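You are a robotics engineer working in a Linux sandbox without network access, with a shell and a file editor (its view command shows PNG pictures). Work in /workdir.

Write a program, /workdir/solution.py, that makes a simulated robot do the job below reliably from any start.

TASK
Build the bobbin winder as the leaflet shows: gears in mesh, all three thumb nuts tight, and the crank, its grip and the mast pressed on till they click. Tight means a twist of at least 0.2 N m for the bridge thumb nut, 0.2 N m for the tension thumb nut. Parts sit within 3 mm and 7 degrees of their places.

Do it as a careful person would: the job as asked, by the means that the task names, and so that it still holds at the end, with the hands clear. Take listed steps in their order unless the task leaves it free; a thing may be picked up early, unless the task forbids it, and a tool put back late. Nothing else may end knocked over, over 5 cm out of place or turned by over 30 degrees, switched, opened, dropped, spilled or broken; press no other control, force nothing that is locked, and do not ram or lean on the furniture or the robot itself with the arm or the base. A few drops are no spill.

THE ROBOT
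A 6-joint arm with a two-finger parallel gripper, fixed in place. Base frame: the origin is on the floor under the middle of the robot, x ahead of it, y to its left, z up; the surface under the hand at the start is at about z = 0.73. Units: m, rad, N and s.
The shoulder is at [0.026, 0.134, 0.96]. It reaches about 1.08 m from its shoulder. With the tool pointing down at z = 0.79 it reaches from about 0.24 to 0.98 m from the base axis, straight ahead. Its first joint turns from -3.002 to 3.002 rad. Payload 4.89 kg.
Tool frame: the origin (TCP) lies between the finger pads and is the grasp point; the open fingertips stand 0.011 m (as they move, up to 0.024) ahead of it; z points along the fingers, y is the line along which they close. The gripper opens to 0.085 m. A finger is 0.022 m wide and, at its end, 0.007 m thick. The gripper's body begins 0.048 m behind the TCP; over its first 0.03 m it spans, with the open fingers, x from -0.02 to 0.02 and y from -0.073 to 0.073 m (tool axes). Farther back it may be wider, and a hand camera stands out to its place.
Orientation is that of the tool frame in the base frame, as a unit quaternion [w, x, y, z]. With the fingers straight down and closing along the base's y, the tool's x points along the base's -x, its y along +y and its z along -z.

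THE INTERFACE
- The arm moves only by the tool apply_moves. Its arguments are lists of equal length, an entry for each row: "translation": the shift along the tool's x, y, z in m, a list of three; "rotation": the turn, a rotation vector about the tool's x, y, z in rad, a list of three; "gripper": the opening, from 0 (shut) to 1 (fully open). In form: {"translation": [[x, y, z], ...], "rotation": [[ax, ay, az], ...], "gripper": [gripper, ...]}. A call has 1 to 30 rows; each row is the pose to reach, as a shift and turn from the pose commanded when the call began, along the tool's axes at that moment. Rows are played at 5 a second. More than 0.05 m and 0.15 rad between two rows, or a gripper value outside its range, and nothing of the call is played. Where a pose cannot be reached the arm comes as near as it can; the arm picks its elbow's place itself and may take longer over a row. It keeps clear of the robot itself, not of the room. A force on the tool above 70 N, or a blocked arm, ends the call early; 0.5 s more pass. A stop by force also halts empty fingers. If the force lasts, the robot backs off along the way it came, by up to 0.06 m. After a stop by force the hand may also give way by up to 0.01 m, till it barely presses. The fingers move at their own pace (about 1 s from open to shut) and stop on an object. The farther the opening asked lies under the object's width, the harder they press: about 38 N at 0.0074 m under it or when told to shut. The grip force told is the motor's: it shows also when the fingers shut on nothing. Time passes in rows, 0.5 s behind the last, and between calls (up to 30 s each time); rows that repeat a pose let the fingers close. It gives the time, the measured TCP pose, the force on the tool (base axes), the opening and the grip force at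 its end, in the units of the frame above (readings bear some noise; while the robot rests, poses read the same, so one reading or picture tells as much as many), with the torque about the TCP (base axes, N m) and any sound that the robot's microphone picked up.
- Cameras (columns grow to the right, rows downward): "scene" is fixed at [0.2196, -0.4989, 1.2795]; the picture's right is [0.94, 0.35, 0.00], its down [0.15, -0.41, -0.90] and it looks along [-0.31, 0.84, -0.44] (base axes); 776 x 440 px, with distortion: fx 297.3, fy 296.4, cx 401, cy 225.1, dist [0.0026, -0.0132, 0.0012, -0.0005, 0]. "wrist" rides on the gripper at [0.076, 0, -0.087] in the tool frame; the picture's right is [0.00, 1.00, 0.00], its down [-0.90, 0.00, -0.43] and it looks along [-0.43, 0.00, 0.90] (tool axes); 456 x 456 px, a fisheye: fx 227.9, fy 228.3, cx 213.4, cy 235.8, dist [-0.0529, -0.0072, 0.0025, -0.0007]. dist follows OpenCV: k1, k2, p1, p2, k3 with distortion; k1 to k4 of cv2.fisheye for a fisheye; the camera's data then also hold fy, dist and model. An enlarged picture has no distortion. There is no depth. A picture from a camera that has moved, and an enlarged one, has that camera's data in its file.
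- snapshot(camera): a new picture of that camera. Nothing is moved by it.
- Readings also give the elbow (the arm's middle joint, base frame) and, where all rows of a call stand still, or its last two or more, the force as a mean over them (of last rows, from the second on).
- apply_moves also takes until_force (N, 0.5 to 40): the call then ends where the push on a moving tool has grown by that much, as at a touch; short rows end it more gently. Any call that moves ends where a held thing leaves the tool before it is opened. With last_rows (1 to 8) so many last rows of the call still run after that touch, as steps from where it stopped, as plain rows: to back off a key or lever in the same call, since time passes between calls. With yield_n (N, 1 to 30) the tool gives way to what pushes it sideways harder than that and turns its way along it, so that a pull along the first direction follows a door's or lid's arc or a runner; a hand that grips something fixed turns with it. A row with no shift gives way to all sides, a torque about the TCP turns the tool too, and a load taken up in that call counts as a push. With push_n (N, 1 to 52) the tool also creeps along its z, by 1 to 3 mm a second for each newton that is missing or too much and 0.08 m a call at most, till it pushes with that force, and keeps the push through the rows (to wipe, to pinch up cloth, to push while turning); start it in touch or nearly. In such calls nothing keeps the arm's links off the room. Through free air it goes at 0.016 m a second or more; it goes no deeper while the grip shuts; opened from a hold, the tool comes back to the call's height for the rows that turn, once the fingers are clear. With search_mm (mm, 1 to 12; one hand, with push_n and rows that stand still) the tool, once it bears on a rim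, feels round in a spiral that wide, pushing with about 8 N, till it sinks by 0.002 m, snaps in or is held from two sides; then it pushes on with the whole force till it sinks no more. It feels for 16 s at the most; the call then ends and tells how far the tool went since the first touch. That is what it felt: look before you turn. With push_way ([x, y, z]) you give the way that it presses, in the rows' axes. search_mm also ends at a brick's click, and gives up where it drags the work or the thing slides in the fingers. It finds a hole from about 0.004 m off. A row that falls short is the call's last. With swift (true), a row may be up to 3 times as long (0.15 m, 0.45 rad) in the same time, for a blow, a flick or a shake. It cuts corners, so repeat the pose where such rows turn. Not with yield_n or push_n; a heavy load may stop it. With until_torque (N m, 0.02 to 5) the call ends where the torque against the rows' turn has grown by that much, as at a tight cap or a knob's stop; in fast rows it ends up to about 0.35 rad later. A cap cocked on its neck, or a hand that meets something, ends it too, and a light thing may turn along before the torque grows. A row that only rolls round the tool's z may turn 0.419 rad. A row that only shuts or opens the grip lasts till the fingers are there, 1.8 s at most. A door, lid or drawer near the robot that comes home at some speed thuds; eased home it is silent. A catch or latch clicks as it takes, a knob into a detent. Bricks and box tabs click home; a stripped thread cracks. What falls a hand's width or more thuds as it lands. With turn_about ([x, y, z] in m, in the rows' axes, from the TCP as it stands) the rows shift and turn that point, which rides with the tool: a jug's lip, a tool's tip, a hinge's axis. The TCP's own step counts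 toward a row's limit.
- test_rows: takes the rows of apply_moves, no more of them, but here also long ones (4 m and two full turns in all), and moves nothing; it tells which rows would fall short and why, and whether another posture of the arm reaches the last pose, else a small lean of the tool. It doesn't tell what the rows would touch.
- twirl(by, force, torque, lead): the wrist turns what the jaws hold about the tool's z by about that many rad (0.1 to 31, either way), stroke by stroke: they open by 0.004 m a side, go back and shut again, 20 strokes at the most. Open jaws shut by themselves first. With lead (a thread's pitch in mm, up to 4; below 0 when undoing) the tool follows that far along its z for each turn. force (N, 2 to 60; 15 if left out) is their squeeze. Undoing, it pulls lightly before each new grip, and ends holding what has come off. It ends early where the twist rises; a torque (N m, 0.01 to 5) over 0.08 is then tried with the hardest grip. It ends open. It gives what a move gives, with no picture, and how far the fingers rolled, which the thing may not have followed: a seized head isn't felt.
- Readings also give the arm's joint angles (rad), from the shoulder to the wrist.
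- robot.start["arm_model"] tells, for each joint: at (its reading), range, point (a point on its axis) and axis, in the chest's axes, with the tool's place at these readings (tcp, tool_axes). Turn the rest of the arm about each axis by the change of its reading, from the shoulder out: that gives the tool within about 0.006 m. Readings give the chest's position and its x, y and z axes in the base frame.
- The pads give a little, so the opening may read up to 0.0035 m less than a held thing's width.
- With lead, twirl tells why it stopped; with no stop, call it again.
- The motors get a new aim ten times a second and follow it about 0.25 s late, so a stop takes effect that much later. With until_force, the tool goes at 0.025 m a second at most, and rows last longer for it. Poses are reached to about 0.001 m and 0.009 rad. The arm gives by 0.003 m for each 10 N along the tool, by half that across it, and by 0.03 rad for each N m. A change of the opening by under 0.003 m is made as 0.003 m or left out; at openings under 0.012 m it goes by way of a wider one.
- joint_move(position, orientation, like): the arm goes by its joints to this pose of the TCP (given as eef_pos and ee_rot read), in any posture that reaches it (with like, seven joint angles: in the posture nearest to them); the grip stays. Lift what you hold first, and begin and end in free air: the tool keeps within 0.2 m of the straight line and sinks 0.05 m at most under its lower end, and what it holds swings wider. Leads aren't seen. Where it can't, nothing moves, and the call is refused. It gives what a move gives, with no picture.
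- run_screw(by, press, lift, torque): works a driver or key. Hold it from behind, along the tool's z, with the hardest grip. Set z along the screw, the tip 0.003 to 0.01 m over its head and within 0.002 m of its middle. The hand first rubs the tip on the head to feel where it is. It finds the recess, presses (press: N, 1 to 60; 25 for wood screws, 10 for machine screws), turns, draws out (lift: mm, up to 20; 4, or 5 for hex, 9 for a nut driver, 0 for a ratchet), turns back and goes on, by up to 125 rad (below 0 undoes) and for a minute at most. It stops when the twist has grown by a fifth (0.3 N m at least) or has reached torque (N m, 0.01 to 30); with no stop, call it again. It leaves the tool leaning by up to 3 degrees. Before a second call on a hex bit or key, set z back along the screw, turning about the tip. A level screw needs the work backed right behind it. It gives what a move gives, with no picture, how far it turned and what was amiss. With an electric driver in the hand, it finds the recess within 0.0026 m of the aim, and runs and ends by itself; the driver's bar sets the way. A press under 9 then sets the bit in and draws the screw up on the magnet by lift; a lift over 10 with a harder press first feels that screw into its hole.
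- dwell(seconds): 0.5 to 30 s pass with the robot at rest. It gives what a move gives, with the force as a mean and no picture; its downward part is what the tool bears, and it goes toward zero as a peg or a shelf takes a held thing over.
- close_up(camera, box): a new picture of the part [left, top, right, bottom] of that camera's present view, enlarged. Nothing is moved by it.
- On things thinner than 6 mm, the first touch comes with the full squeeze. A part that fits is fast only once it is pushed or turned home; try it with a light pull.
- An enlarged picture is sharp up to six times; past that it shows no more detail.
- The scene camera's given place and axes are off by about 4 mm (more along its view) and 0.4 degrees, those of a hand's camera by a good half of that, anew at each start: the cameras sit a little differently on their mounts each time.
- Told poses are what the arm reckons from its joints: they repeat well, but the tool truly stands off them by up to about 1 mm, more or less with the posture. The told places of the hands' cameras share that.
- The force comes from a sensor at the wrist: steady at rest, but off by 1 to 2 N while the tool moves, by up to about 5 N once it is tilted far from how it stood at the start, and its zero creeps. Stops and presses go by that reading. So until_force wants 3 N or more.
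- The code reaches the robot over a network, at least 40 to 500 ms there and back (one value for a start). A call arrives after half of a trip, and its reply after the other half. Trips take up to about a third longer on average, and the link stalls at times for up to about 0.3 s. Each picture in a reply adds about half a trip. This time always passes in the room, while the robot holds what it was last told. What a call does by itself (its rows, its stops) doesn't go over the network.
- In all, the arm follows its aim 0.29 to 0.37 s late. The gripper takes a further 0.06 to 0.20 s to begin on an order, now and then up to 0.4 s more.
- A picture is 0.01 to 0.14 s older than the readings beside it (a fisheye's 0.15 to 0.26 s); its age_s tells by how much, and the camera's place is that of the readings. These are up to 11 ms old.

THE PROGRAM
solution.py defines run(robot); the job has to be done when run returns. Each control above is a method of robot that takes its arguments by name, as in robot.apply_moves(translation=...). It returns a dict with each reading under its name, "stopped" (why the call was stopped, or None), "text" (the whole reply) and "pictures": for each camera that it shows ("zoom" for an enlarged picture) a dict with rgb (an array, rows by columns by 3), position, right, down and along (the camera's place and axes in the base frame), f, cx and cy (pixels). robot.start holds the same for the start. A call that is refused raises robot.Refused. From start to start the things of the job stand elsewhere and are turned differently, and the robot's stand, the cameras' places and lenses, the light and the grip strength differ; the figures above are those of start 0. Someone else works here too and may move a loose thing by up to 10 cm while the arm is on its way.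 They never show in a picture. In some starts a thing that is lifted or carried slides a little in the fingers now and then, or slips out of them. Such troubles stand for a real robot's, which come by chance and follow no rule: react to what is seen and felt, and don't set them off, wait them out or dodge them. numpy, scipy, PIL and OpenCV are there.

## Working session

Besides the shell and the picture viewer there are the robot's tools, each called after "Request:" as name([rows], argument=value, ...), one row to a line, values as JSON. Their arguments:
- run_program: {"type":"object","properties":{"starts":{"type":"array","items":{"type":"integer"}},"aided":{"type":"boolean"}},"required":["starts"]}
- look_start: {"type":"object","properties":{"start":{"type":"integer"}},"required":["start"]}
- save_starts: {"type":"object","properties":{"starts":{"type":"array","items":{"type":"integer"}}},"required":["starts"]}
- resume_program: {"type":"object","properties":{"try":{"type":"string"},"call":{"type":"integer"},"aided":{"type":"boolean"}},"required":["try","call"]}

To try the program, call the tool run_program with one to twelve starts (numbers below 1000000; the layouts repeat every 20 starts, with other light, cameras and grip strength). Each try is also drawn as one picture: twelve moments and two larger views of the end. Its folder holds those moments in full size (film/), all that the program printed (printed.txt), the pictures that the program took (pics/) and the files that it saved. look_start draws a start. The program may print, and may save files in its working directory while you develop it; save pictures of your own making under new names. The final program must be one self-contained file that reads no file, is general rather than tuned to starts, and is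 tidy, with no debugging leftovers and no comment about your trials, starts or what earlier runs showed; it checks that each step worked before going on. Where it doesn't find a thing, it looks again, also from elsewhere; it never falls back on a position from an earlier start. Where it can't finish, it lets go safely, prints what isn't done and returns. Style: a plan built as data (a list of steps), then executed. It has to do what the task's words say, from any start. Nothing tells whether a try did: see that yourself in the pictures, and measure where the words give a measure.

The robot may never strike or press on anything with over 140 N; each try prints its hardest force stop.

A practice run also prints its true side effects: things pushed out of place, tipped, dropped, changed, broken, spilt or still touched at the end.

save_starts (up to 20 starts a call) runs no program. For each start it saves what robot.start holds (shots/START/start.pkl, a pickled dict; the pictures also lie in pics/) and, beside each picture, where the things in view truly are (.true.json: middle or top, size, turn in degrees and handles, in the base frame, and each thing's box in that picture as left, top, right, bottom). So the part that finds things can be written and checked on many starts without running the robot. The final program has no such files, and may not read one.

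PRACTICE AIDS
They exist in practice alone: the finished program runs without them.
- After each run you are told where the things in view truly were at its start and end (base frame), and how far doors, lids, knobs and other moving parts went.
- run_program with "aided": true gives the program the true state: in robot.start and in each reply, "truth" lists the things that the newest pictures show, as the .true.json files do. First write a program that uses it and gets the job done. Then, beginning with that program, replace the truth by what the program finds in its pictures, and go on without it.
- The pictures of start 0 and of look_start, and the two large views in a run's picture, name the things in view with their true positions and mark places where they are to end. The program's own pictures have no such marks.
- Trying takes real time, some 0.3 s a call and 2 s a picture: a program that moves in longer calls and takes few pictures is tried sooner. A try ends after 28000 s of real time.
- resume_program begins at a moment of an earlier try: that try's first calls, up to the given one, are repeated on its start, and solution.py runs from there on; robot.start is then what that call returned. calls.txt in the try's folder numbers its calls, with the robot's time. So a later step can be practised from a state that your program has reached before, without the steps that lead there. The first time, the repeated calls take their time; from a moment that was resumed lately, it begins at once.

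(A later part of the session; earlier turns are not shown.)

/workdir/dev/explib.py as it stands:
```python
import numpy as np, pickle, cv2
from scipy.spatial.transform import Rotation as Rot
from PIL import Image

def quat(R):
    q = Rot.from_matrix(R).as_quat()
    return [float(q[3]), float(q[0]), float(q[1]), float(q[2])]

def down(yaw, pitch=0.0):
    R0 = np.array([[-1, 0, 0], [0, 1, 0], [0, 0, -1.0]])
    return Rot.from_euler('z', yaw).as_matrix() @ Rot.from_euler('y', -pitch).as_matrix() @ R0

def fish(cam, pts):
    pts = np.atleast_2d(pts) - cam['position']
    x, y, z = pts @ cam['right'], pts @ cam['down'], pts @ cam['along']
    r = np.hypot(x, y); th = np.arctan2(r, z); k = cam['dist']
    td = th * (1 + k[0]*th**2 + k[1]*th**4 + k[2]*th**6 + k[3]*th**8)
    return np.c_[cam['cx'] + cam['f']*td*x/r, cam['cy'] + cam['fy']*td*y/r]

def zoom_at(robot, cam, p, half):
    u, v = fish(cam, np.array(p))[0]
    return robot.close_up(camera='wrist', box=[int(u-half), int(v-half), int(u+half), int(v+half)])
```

Request:
run_program(starts=[0])

```text
start 0: the program ran to its end; ended at 9 s after 21 calls; force stops 0; side effects: none; picture: runs/005_start0/film.png
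truly, at the start (base frame, m): winder base middle [0.403, 0.361, 0.765], turned 82.0 degrees; large gear middle [0.733, 0.154, 0.762], turned -16.0 degrees; middle gear middle [0.571, 0.105, 0.748], turned -119.0 degrees; spindle gear middle [0.664, 0.103, 0.755], turned -45.0 degrees; bridge spacer middle [0.531, 0.23, 0.737], turned -24.0 degrees; bridge spacer middle [0.444, 0.146, 0.737], turned -52.0 degrees; gear bridge middle [0.564, 0.186, 0.748], turned 45.0 degrees; bare steel bobbin middle [0.203, 0.564, 0.743], turned -44.0 degrees; tension disc middle [0.153, 0.52, 0.747], turned -46.0 degrees; tension disc middle [0.203, 0.468, 0.747], turned -46.0 degrees; tension felt middle [0.102, 0.571, 0.747], turned -46.0 degrees; tension spring middle [0.082, 0.479, 0.744], turned 119.0 degrees; cone holder middle [0.159, 0.61, 0.753], turned -46.0 degrees; small thread cone middle [0.339, 0.746, 0.769], turned 59.0 degrees; bridge thumb nut middle [0.649, 0.017, 0.744], turned 13.0 degrees; bridge thumb nut middle [0.243, 0.514, 0.744], turned -94.0 degrees
truly, at the end (base frame, m): winder base middle [0.403, 0.361, 0.765], turned 82.0 degrees; large gear middle [0.733, 0.154, 0.762], turned -16.0 degrees; middle gear middle [0.571, 0.105, 0.748], turned -119.0 degrees; spindle gear middle [0.664, 0.103, 0.755], turned -45.0 degrees; bridge spacer middle [0.531, 0.23, 0.737], turned -24.0 degrees; bridge spacer middle [0.444, 0.146, 0.737], turned -52.0 degrees; gear bridge middle [0.564, 0.186, 0.748], turned 45.0 degrees; tension disc middle [0.203, 0.468, 0.747], turned -46.0 degrees; cone holder middle [0.159, 0.61, 0.753], turned -46.0 degrees; small thread cone middle [0.339, 0.746, 0.769], turned 59.0 degrees; bridge thumb nut middle [0.649, 0.017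, 0.744], turned 13.0 degrees; bridge thumb nut middle [0.243, 0.514, 0.744], turned -94.0 degrees; winder crank middle [0.535, 0.057, 0.75], turned -45.0 degrees; crank grip middle [0.604, -0.018, 0.747], turned 130.0 degrees; tension thumb nut middle [0.241, 0.604, 0.744], turned -66.0 degrees; thread mast middle [0.292, 0.6, 0.798], turned -46.0 degrees
```

```bash
cd /workdir; python3 -c "
from PIL import Image
import glob
fs=sorted(glob.glob('runs/005_start0/pics/*zoom.png'))
W=Image.new('RGB',(456*5,456*3))
for i,f in enumerate(fs):
    W.paste(Image.open(f).rotate(180),((i//3)*456,(i%3)*456))
W.save('tmp/b.png')
"
```

```text
(no output)
```

View /workdir/tmp/b.png

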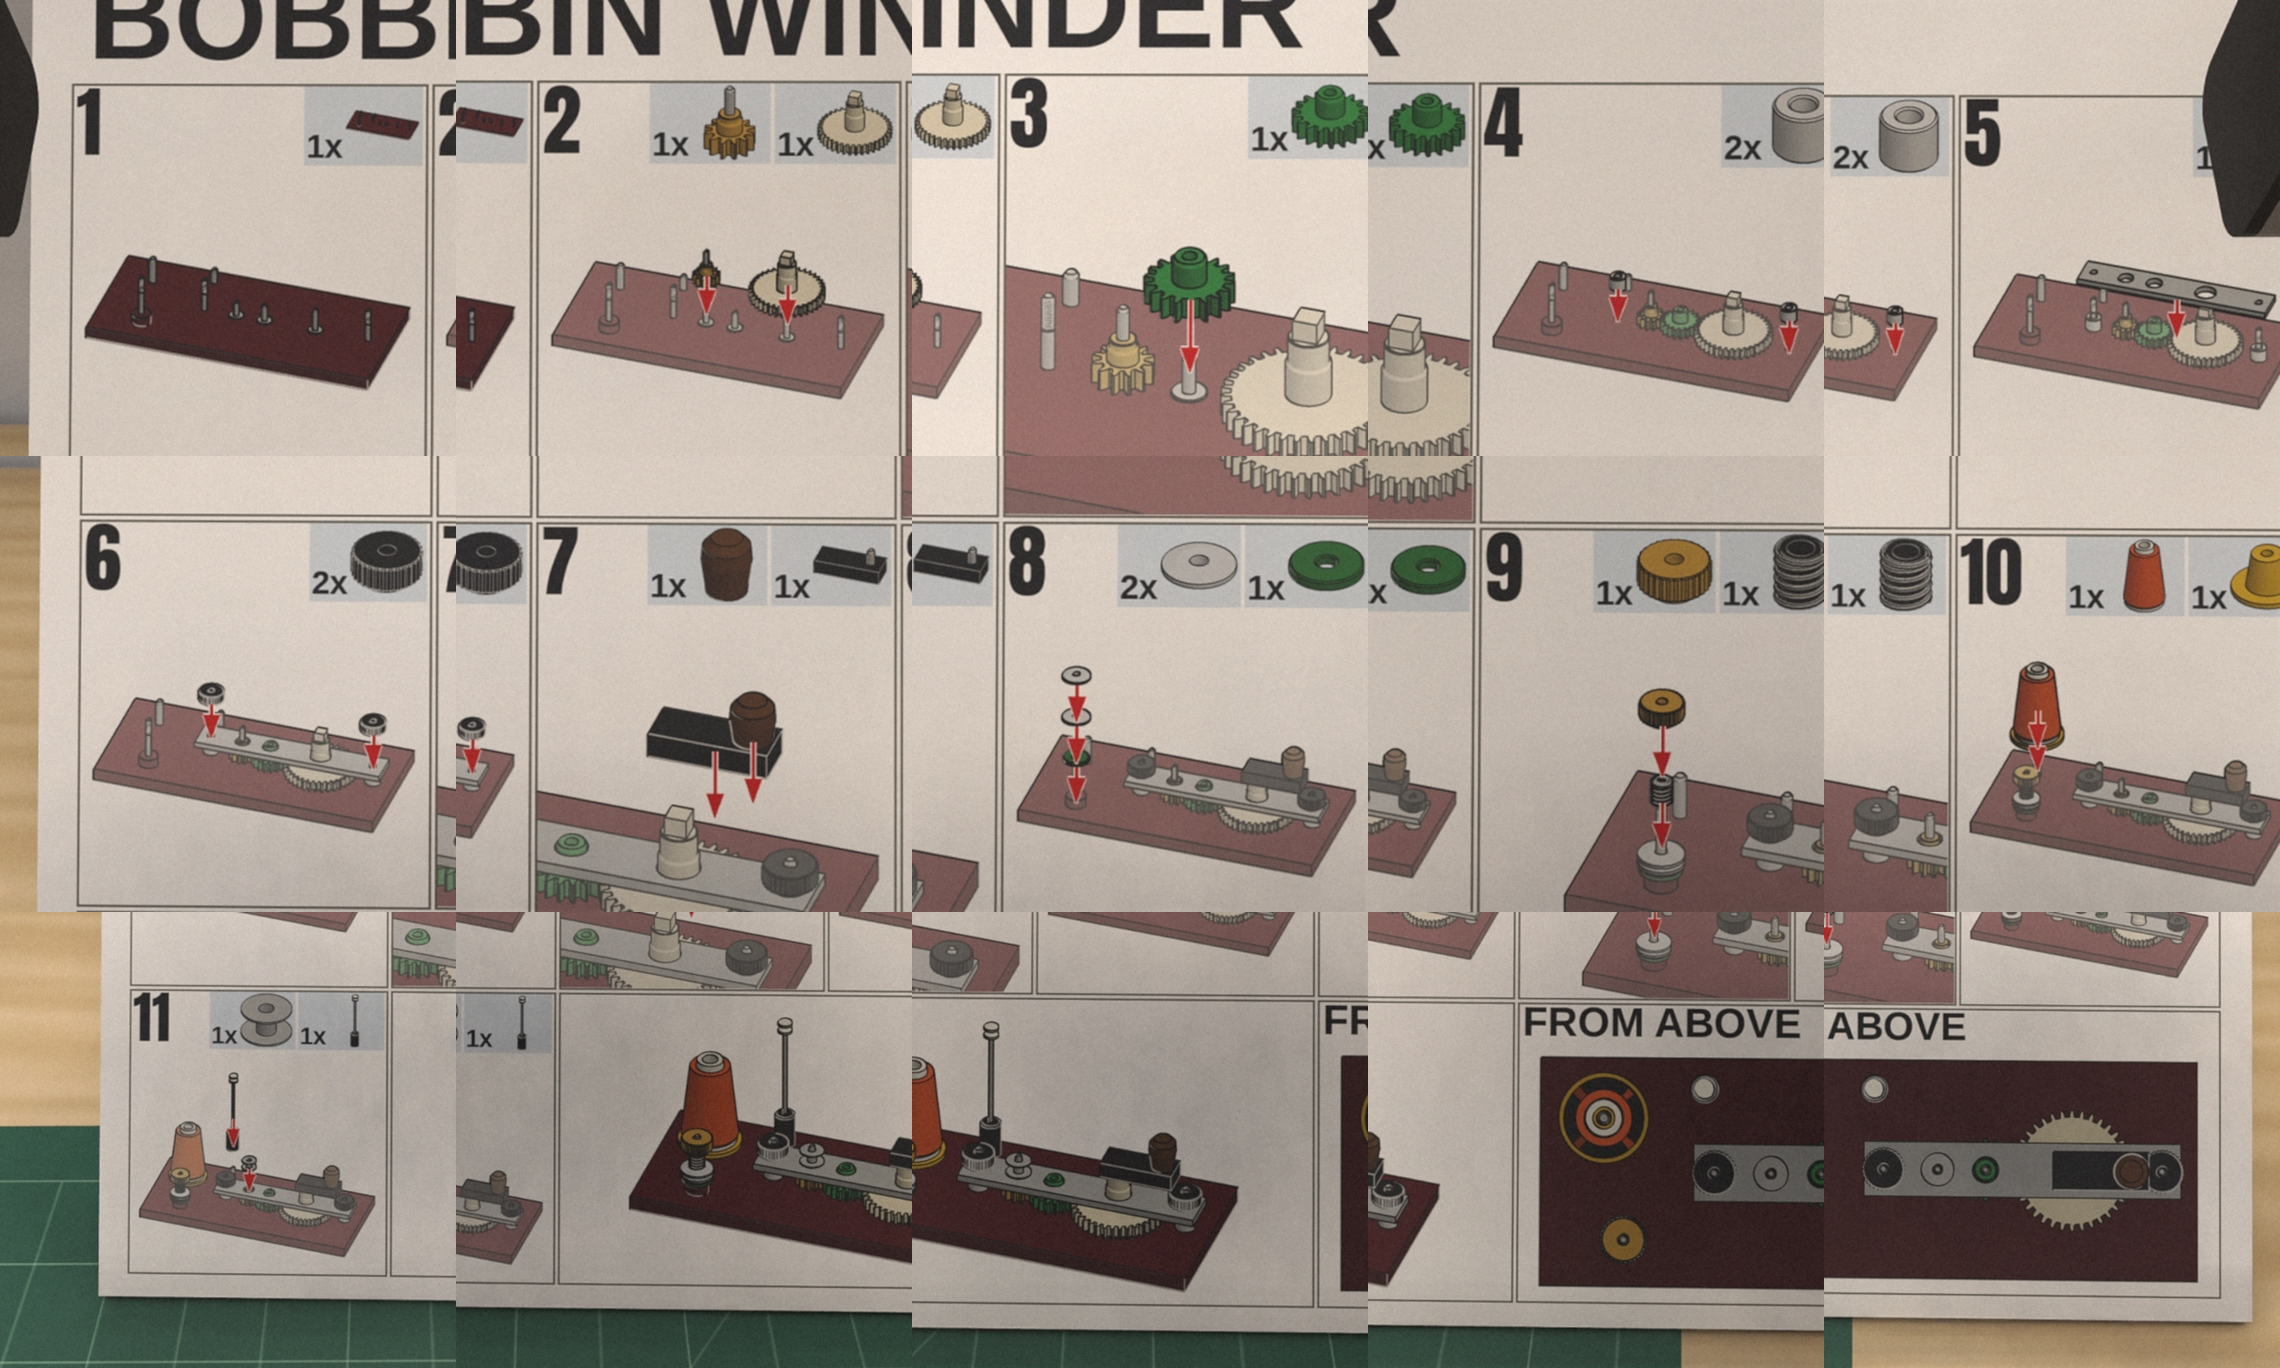

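```bash
cd /workdir; cat dev/explib.py > solution.py; cat >> solution.py <<'EOF'

def run(robot):
    parts = dict(large=[0.733,0.154,0.762,0.05], middle=[0.571,0.105,0.748,0.03], spindle=[0.664,0.103,0.755,0.03], spacer=[0.444,0.146,0.737,0.02],
      nut=[0.649,0.017,0.744,0.025], crank=[0.535,0.057,0.75,0.04], grip=[0.604,-0.018,0.747,0.025], bridgeA=[0.524,0.146,0.748,0.06], bridgeB=[0.604,0.226,0.748,0.06],
      bobbin=[0.203,0.564,0.743,0.02], disc=[0.203,0.468,0.747,0.025], felt=[0.102,0.571,0.747,0.025], spring=[0.082,0.479,0.744,0.02],
      holder=[0.159,0.61,0.753,0.04], cone=[0.339,0.746,0.769,0.055], tnut=[0.241,0.604,0.744,0.025], mast=[0.292,0.6,0.798,0.075])
    a = np.radians(82); ex = np.array([np.cos(a), np.sin(a), 0]); ey = np.array([-np.sin(a), np.cos(a), 0]); c = np.array([0.403,0.361,0.76])
    for n,(x,y) in dict(p1=(0.13,0),p2=(0.073,0),p3=(0.02,0),p4=(-0.01,0),p5=(-0.04,0),p6=(-0.05,0.05),p7=(-0.11,0.035),p8=(-0.1,-0.04)).items():
        parts[n] = list(c+ex*x+ey*y)+[0.04]
    log = {}
    for name, (x, y, z, r) in parts.items():
        p = np.array([x, y, z])
        for view in ('top', 'side'):
            if view == 'top':
                R = down(np.radians(45)); campos = p + np.array([0,0,0.22 if name!='mast' else 0.27]); campos[2] = max(campos[2], 0.99)
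            else:
                R = down(np.radians(45), np.radians(20)); campos = p + np.array([-0.19,-0.19,0]); campos[2] = 0.95
                if np.hypot(*campos[:2]) < 0.33:
                    R = down(np.radians(135), np.radians(20)); campos = p + np.array([0.19,-0.19,0]); campos[2] = 0.95
            tcp = campos - R @ np.array([0.076, 0, -0.087])
            try:
                robot.joint_move(position=list(tcp), orientation=quat(R))
            except robot.Refused as e:
                print(name, view, e); continue
            cam = robot.snapshot(camera='wrist')['pictures']['wrist']
            z = zoom_at(robot, cam, p, max(30, 228*r/np.linalg.norm(p-cam['position'])*1.1))
            print(name, view, z['text'])
            log[name, view] = (cam, z['pictures']['zoom'])
    pickle.dump(log, open('log.pkl', 'wb'))
EOF
```

```text
(no output)
```

Request:
run_program(starts=[0])

```text
start 0: the program ran to its end; ended at 154 s after 150 calls; force stops 0; side effects: none; picture: runs/006_start0/film.png
truly, at the start (base frame, m): winder base middle [0.403, 0.361, 0.765], turned 82.0 degrees; large gear middle [0.733, 0.154, 0.762], turned -16.0 degrees; middle gear middle [0.571, 0.105, 0.748], turned -119.0 degrees; spindle gear middle [0.664, 0.103, 0.755], turned -45.0 degrees; bridge spacer middle [0.531, 0.23, 0.737], turned -24.0 degrees; bridge spacer middle [0.444, 0.146, 0.737], turned -52.0 degrees; gear bridge middle [0.564, 0.186, 0.748], turned 45.0 degrees; bare steel bobbin middle [0.203, 0.564, 0.743], turned -44.0 degrees; tension disc middle [0.153, 0.52, 0.747], turned -46.0 degrees; tension disc middle [0.203, 0.468, 0.747], turned -46.0 degrees; tension felt middle [0.102, 0.571, 0.747], turned -46.0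 degrees; tension spring middle [0.082, 0.479, 0.744], turned 119.0 degrees; cone holder middle [0.159, 0.61, 0.753], turned -46.0 degrees; small thread cone middle [0.339, 0.746, 0.769], turned 59.0 degrees; bridge thumb nut middle [0.649, 0.017, 0.744], turned 13.0 degrees; bridge thumb nut middle [0.243, 0.514, 0.744], turned -94.0 degrees
truly, at the end (base frame, m): winder base middle [0.403, 0.361, 0.765], turned 82.0 degrees; large gear middle [0.733, 0.154, 0.762], turned -16.0 degrees; middle gear middle [0.571, 0.105, 0.748], turned -119.0 degrees; spindle gear middle [0.664, 0.103, 0.755], turned -45.0 degrees; bridge spacer middle [0.531, 0.23, 0.737], turned -24.0 degrees; bridge spacer middle [0.444, 0.146, 0.737], turned -52.0 degrees; gear bridge middle [0.564, 0.186, 0.748], turned 45.0 degrees; tension disc middle [0.203, 0.468, 0.747], turned -46.0 degrees; cone holder middle [0.159, 0.61, 0.753], turned -46.0 degrees; small thread cone middle [0.339, 0.746, 0.769], turned 59.0 degrees; bridge thumb nut middle [0.649, 0.017, 0.744], turned 13.0 degrees; bridge thumb nut middle [0.243, 0.514, 0.744], turned -94.0 degrees; winder crank middle [0.535, 0.057, 0.75], turned -45.0 degrees; crank grip middle [0.604, -0.018, 0.747], turned 130.0 degrees; tension thumb nut middle [0.241, 0.604, 0.744], turned -66.0 degrees; thread mast middle [0.292, 0.6, 0.798], turned -46.0 degrees
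wn
spindle side 7.31 times; it has an f, cx and cy of its own
spacer top 5.80 times; it has an f, cx and cy of its own
spacer side 7.38 times; it has an f, cx and cy of its own
nut top 5.81 times; it has an f, cx and cy of its own
nut side 7.36 times; it has an f, cx and cy of its own
crank top 4.06 times; it has an f, cx and cy of its own
crank side 7.35 times; it has an f, cx and cy of its own
grip top 5.81 times; it has an f, cx and cy of its own
grip side 7.36 times; it has an f, cx and cy of its own
bridgeA top 2.59 times; it has an f, cx and cy of its own
bridgeA side 4.82 times; it has an f, cx and cy of its own
bridgeB top 2.60 times; it has an f, cx and cy of its own
bridgeB side 4.82 times; it has an f, cx and cy of its own
bobbin top 5.81 times; it has an f, cx and cy of its own
bobbin side 7.36 times; it has an f, cx and cy of its own
disc top 5.84 times; it has an f, cx and cy of its own
disc side 7.35 times; it has an f, cx and cy of its own
felt top 5.81 times; it has an f, cx and cy of its own
felt side 7.36 times; it has an f, cx and cy of its own
spring top 5.84 times; it has an f, cx and cy of its own
spring side 7.36 times; it has an f, cx and cy of its own
holder top 4.05 times; it has an f, cx and cy of its own
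holder side 7.31 times; it has an f, cx and cy of its own
cone top 2.57 times; it has an f, cx and cy of its own
cone side 5.01 times; it has an f, cx and cy of its own
tnut top 5.81 times; it has an f, cx and cy of its own
tnut side 7.36 times; it has an f, cx and cy of its own
mast top 2.25 times; it has an f, cx and cy of its own
mast side 3.25 times; it has an f, cx and cy of its own
p1 top 3.91 times; it has an f, cx and cy of its own
p1 side 7.16 times; it has an f, cx and cy of its own
p2 top 3.89 times; it has an f, cx and cy of its own
p2 side 7.16 times; it has an f, cx and cy of its own
p3 top 3.89 times; it has an f, cx and cy of its own
p3 side 7.16 times; it has an f, cx and cy of its own
p4 top 3.89 times; it has an f, cx and cy of its own
p4 side 7.16 times; it has an f, cx and cy of its own
p5 top 3.89 times; it has an f, cx and cy of its own
p5 side 7.16 times; it has an f, cx and cy of its own
p6 top 3.89 times; it has an f, cx and cy of its own
p6 side 7.16 times; it has an f, cx and cy of its own
p7 top 3.89 times; it has an f, cx and cy of its own
p7 side 7.16 times; it has an f, cx and cy of its own
p8 top 3.91 times; it has an f, cx and cy of its own
p8 side 7.16 times; it has an f, cx and cy of its own
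```

```bash
cd /workdir; ls runs/006_start0; python3 -c "
from PIL import Image
import pickle,glob
L=pickle.load(open(glob.glob('runs/006_start0/**/log.pkl',recursive=True)[0],'rb'))
def sheet(names,fn):
    W=Image.new('RGB',(380*len(names),760))
    for i,n in enumerate(names):
        for j,v in enumerate(('top','side')):
            W.paste(Image.fromarray(L[n,v][1]['rgb']).rotate(180).resize((380,380),Image.LANCZOS),(i*380,j*380))
    W.save(fn)
sheet(['large','middle','spindle','spacer','nut'],'tmp/a.png')
sheet(['crank','grip','bridgeA','bridgeB','bobbin'],'tmp/b.png')
sheet(['disc','felt','spring','holder','cone'],'tmp/c.png')
sheet(['tnut','mast','p1','p2','p3'],'tmp/d.png')
sheet(['p5','p6','p7','p8'],'tmp/e.png')
"
```

```text
calls.txt
film
film.png
log.pkl
pics
printed.txt
solution.py
```

View /workdir/tmp/a.png

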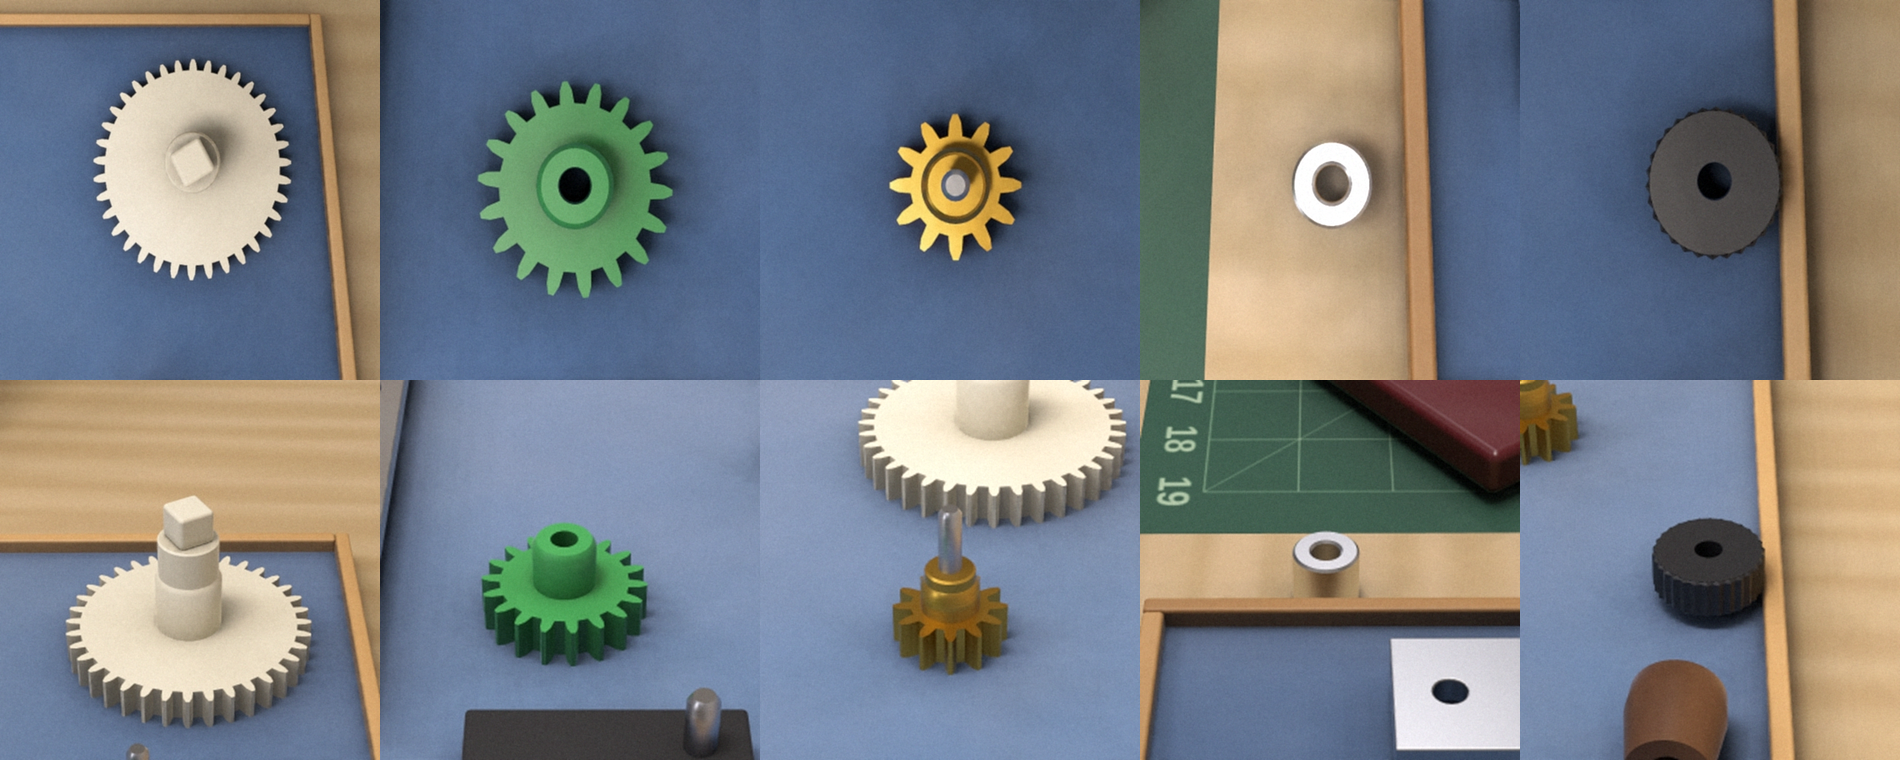

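View /workdir/tmp/b.png

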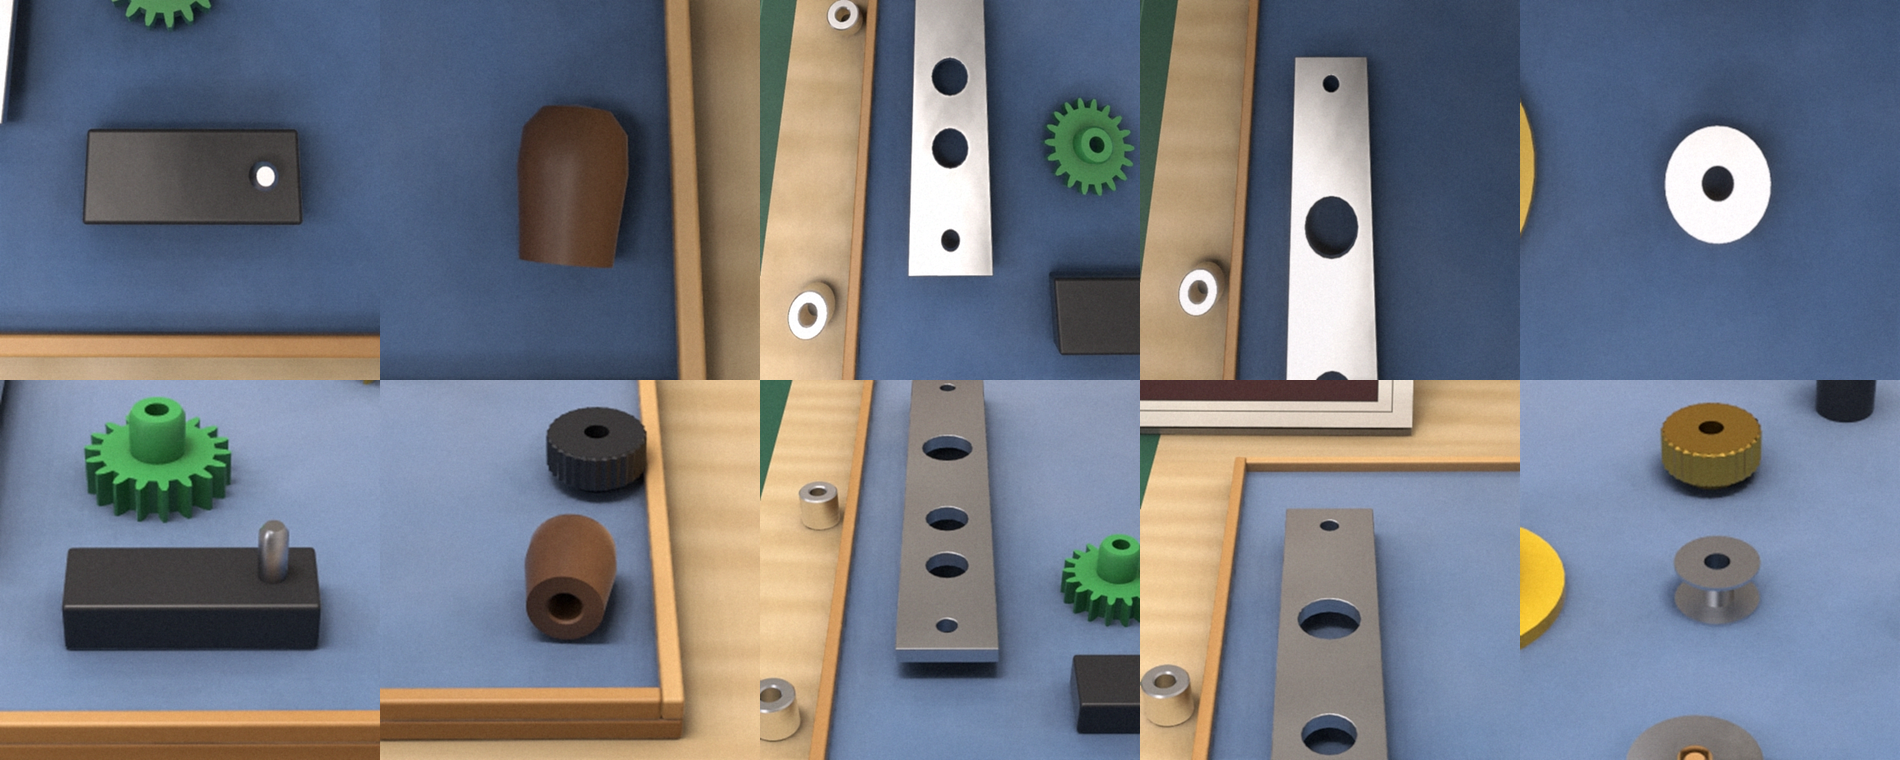

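View /workdir/tmp/c.png

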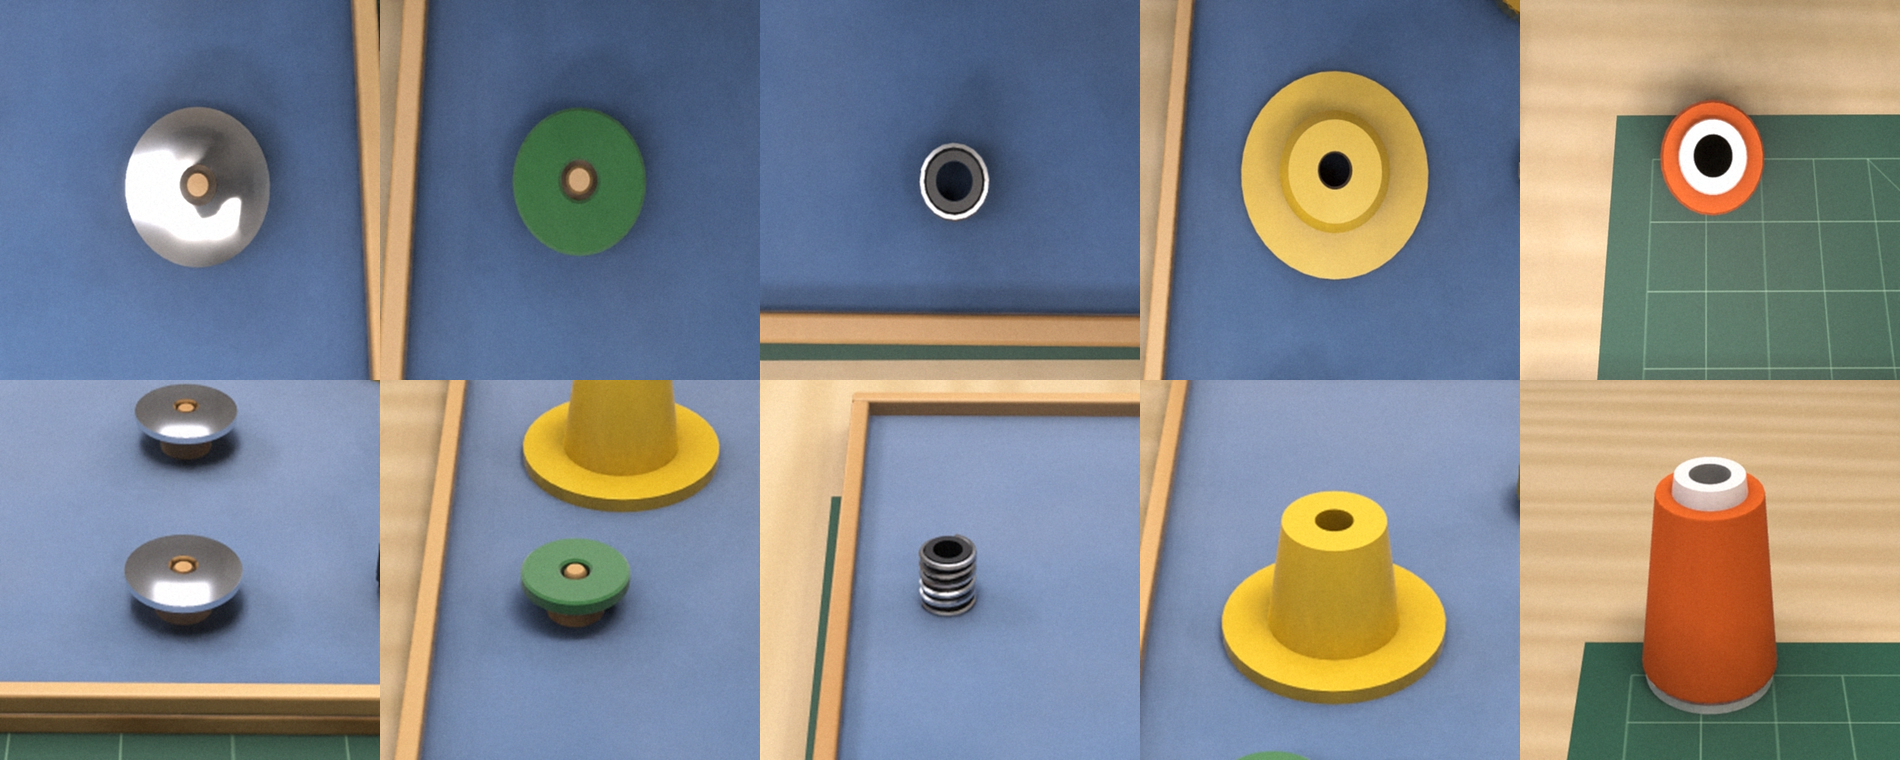

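View /workdir/tmp/d.png

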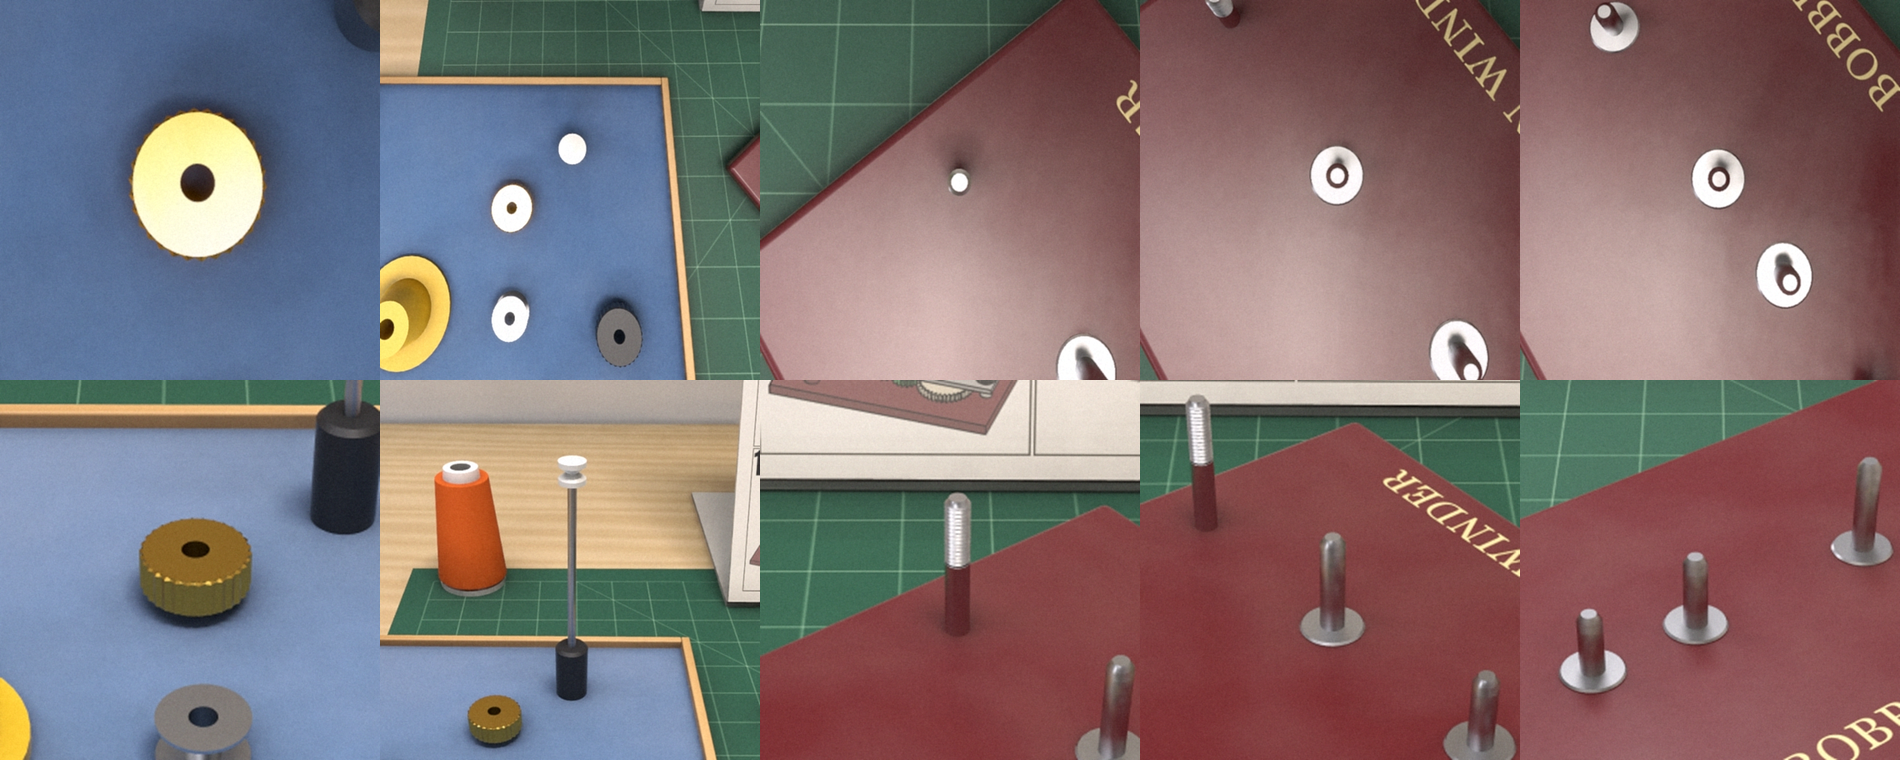

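View /workdir/tmp/e.png

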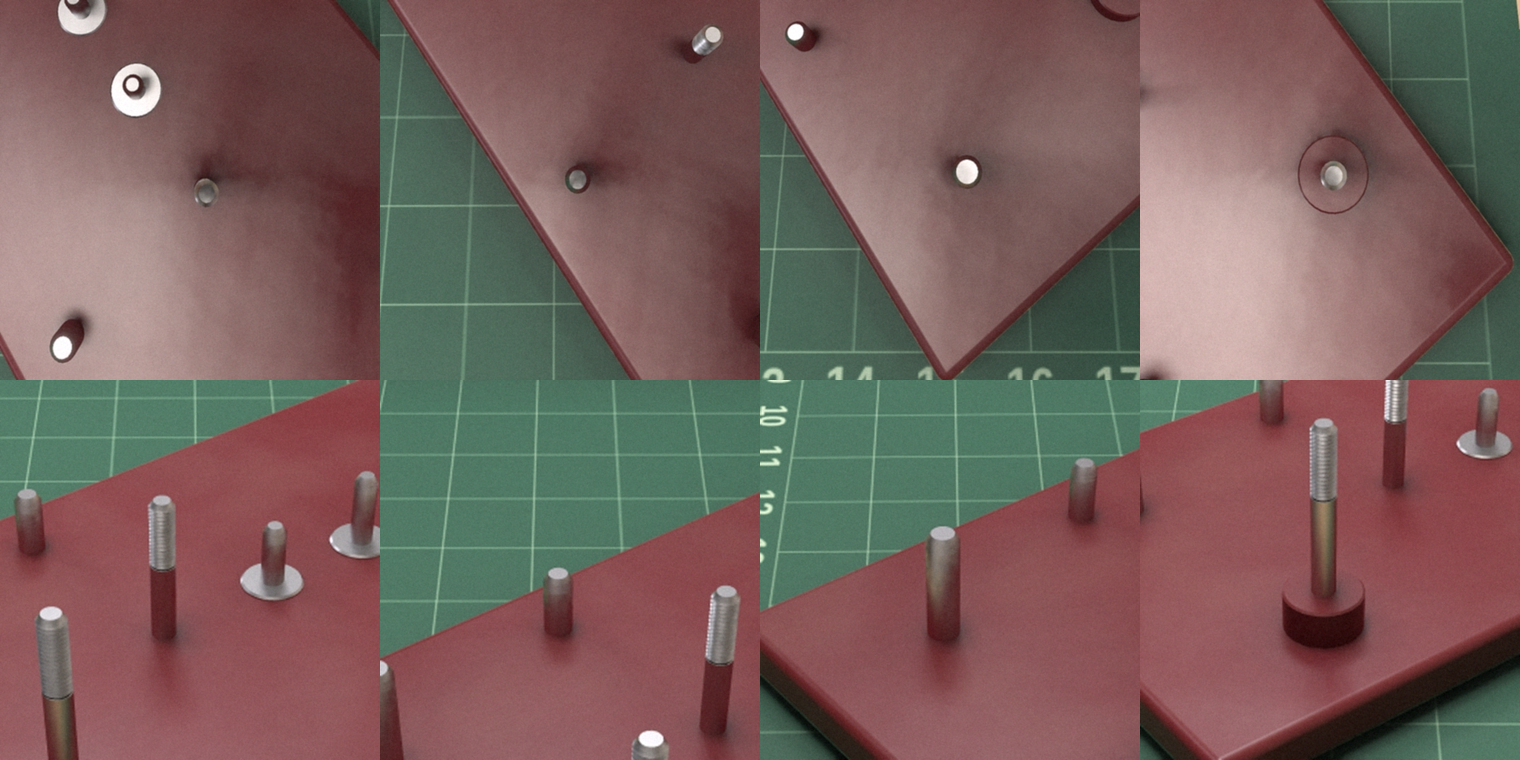

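```bash
cd /workdir; python3 -c "
import json,pickle
import numpy as np
for s in range(20):
    a=json.load(open(f'shots/{s}/pics/000_scene.true.json'))['things']
    b=json.load(open(f'shots/{s}/pics/000_wrist.true.json'))['things']
    d=pickle.load(open(f'shots/{s}/start.pkl','rb'))
    T={}
    for t in a+b: T[(t['name'],tuple(t['centre']))]=t
    base=[t for t in a if t['name']=='winder base'][0]
    def uv(c): return np.round([(c[0]+c[1])/2**.5,(c[1]-c[0])/2**.5],3)
    g=lambda n:[t for t in T.values() if t['name']==n]
    print(s,len(T),'base',uv(base['centre']),base['yaw'],'felt',[uv(t['centre']) for t in g('tension felt')],'bridge',[(uv(t['centre']),t['yaw']) for t in g('gear bridge')],[(t['name'],t['tilt'],t['foot_top_z']) for t in T.values() if t['tilt']>0], [ (t['name'],t['tilt'],t['size']) for t in T.values() if t['name'] in ('crank grip','winder crank','thread mast','tension thumb nut')])
"
```

```text
0 16 base [ 0.54 -0.03] 82.0 felt [array([0.476, 0.332])] bridge [(array([ 0.53 , -0.267]), 45.0)] [] []
1 16 base [ 0.599 -0.04 ] 59.0 felt [array([0.582, 0.377])] bridge [(array([ 0.629, -0.226]), 42.0)] [('bridge thumb nut', 3, [0.736, 0.752])] []
2 16 base [ 0.573 -0.044] 74.0 felt [array([0.532, 0.327])] bridge [(array([ 0.58 , -0.276]), 47.0)] [('bridge thumb nut', 30, [0.725, 0.755])] []
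3 16 base [0.547 0.015] 145.0 felt [array([0.532, 0.377])] bridge [(array([ 0.565, -0.211]), 48.0)] [] []
4 16 base [0.646 0.052] 31.0 felt [array([0.631, 0.377])] bridge [(array([ 0.706, -0.226]), 43.0)] [('bridge thumb nut', 28, [0.725, 0.754])] []
5 16 base [ 0.634 -0.127] -129.0 felt [array([0.582, 0.276])] bridge [(array([ 0.655, -0.327]), 42.0)] [] []
6 16 base [ 0.568 -0.004] -151.0 felt [array([0.532, 0.377])] bridge [(array([ 0.601, -0.212]), 43.0)] [] []
7 16 base [ 0.599 -0.047] 68.0 felt [array([0.532, 0.327])] bridge [(array([ 0.595, -0.26 ]), 46.0)] [] []
8 16 base [ 0.644 -0.122] -118.0 felt [array([0.632, 0.277])] bridge [(array([ 0.692, -0.316]), 41.0)] [('bridge thumb nut', 30, [0.725, 0.754])] []
9 16 base [0.646 0.066] -28.0 felt [array([0.532, 0.427])] bridge [(array([ 0.595, -0.178]), 43.0)] [('bridge thumb nut', 3, [0.737, 0.752])] []
10 16 base [0.629 0.113] -133.0 felt [array([0.582, 0.426])] bridge [(array([ 0.62 , -0.176]), 49.0)] [] []
11 16 base [0.513 0.074] -136.0 felt [array([0.482, 0.377])] bridge [(array([ 0.525, -0.224]), 45.0)] [] []
12 16 base [0.523 0.009] 54.0 felt [array([0.482, 0.427])] bridge [(array([ 0.53 , -0.167]), 45.0)] [] []
13 16 base [0.617 0.037] 43.0 felt [array([0.571, 0.372])] bridge [(array([ 0.632, -0.219]), 46.0)] [] []
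14 16 base [0.69  0.088] 21.0 felt [array([0.632, 0.427])] bridge [(array([ 0.686, -0.178]), 46.0)] [('bridge thumb nut', 3, [0.737, 0.752])] []
15 16 base [0.644 0.008] -23.0 felt [array([0.532, 0.377])] bridge [(array([ 0.588, -0.226]), 42.0)] [('bridge thumb nut', 4, [0.736, 0.753])] []
16 16 base [0.607 0.001] 79.0 felt [array([0.568, 0.366])] bridge [(array([ 0.63 , -0.217]), 45.0)] [] []
17 16 base [ 0.648 -0.042] 118.0 felt [array([0.532, 0.343])] bridge [(array([ 0.58 , -0.267]), 45.0)] [] []
18 16 base [0.583 0.058] 63.0 felt [array([0.532, 0.377])] bridge [(array([ 0.563, -0.211]), 53.0)] [] []
19 16 base [0.743 0.042] 25.0 felt [array([0.682, 0.377])] bridge [(array([ 0.734, -0.212]), 44.0)] [('bridge thumb nut', 3, [0.737, 0.752])] []
```

```bash
cd /workdir
python3 -c "
import pickle,numpy as np
L=pickle.load(open('runs/006_start0/log.pkl','rb'))
for k in list(L)[:8]:
    a,b=L[k]; print(k,a['position'],b['position'],a['along'],b['along'],b['f'],b['cx'],b['cy'])
"; head -8 runs/006_start0/calls.txt
cat dev/explib.py > solution.py; cat >> solution.py <<'EOF'

def unfish(cam, uv):
    uv = np.atleast_2d(uv).astype(float)
    x = (uv[:,0]-cam['cx'])/cam['f']; y = (uv[:,1]-cam['cy'])/cam['fy']
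    td = np.hypot(x, y); th = td.copy(); k = cam['dist']
    for _ in range(10):
        th = td/(1 + k[0]*th**2 + k[1]*th**4 + k[2]*th**6 + k[3]*th**8)
    s = np.sin(th)/np.maximum(td,1e-9)
    return np.outer(x*s, cam['right']) + np.outer(y*s, cam['down']) + np.outer(np.cos(th), cam['along'])

def run(robot):
    T = {t['name']: t for t in robot.start['truth']}
    f = np.array(T['tension felt']['centre']); eu = np.array([1,1,0])/2**.5; ev = np.array([-1,1,0])/2**.5
    b = np.array(T['gear bridge']['centre'])
    fv = f@ev; fu = f@eu
    log = []
    def look(name, u, v, h, boxes):
        R = down(np.radians(45), np.radians(-15))
        campos = u*eu+v*ev+[0,0,h]
        robot.joint_move(position=list(campos - R @ np.array([0.076, 0, -0.087])), orientation=quat(R))
        st = robot.dwell(seconds=0.5)
        s = robot.snapshot(camera='wrist')
        cam = s['pictures']['wrist']
        zs = []
        for (du, dv, half) in boxes:
            z = zoom_at(robot, cam, (u+du)*eu+(v+dv)*ev+[0,0,0.74], half)
            zs.append((z['pictures']['zoom'], z['truth']))
        log.append((name, {k: st[k] for k in ('eef_pos','ee_rot','joint angles')}, cam, s['truth'], zs))
    look('all', 0.55, 0.0, 1.25, [])
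    look('right', fu+0.05, fv-0.68, 1.1, [(0,0,125)])
    look('base', fu+0.07, fv-0.35, 1.1, [(0,0,125)])
    look('left', fu+0.09, fv-0.05, 1.1, [(0,0,125)])
    pickle.dump(log, open('log.pkl', 'wb'))
EOF
```

```text
('large', 'top') [0.7334 0.1535 0.9905] [0.7333 0.1535 0.9903] [ 0.3033  0.3031 -0.9035] [ 0.3036  0.303  -0.9034] 679.8 225.4 594.2
('large', 'side') [ 0.5426 -0.0366  0.9504] [ 0.5427 -0.0365  0.9505] [ 0.5056  0.5057 -0.6991] [ 0.5048  0.5054 -0.6999] 1294.9 230.2 4.9
('middle', 'top') [0.5707 0.1046 0.9903] [0.5707 0.1045 0.9901] [ 0.3067  0.3048 -0.9016] [ 0.3069  0.3054 -0.9014] 1279.5 223.5 861.9
('middle', 'side') [ 0.3812 -0.0854  0.9512] [ 0.3813 -0.0853  0.9513] [ 0.5003  0.5053 -0.7031] [ 0.4996  0.505  -0.7038] 1674.4 238.5 -1.2
('spindle', 'top') [0.6635 0.1013 0.9904] [0.6635 0.1013 0.9904] [ 0.305   0.306  -0.9019] [ 0.3049  0.3059 -0.9019] 1245.4 227.0 839.0
('spindle', 'side') [ 0.4743 -0.0874  0.9507] [ 0.4743 -0.0874  0.9507] [ 0.5044  0.5046 -0.7007] [ 0.5044  0.5047 -0.7007] 1667.0 230.9 -23.6
('spacer', 'top') [0.4447 0.1449 0.9908] [0.4447 0.1449 0.9908] [ 0.3089  0.3011 -0.9021] [ 0.309   0.301  -0.9022] 1322.4 216.9 882.0
('spacer', 'side') [ 0.6339 -0.0444  0.9509] [ 0.6339 -0.0444  0.9509] [-0.5061  0.5008 -0.7022] [-0.5061  0.5008 -0.7022] 1682.0 238.6 43.9
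1 2.2 s joint_move
2 2.3 s snapshot
3 2.6 s close_up
4 4.6 s joint_move
5 4.8 s snapshot
6 5.0 s close_up
7 6.6 s joint_move
8 6.8 s snapshot
```

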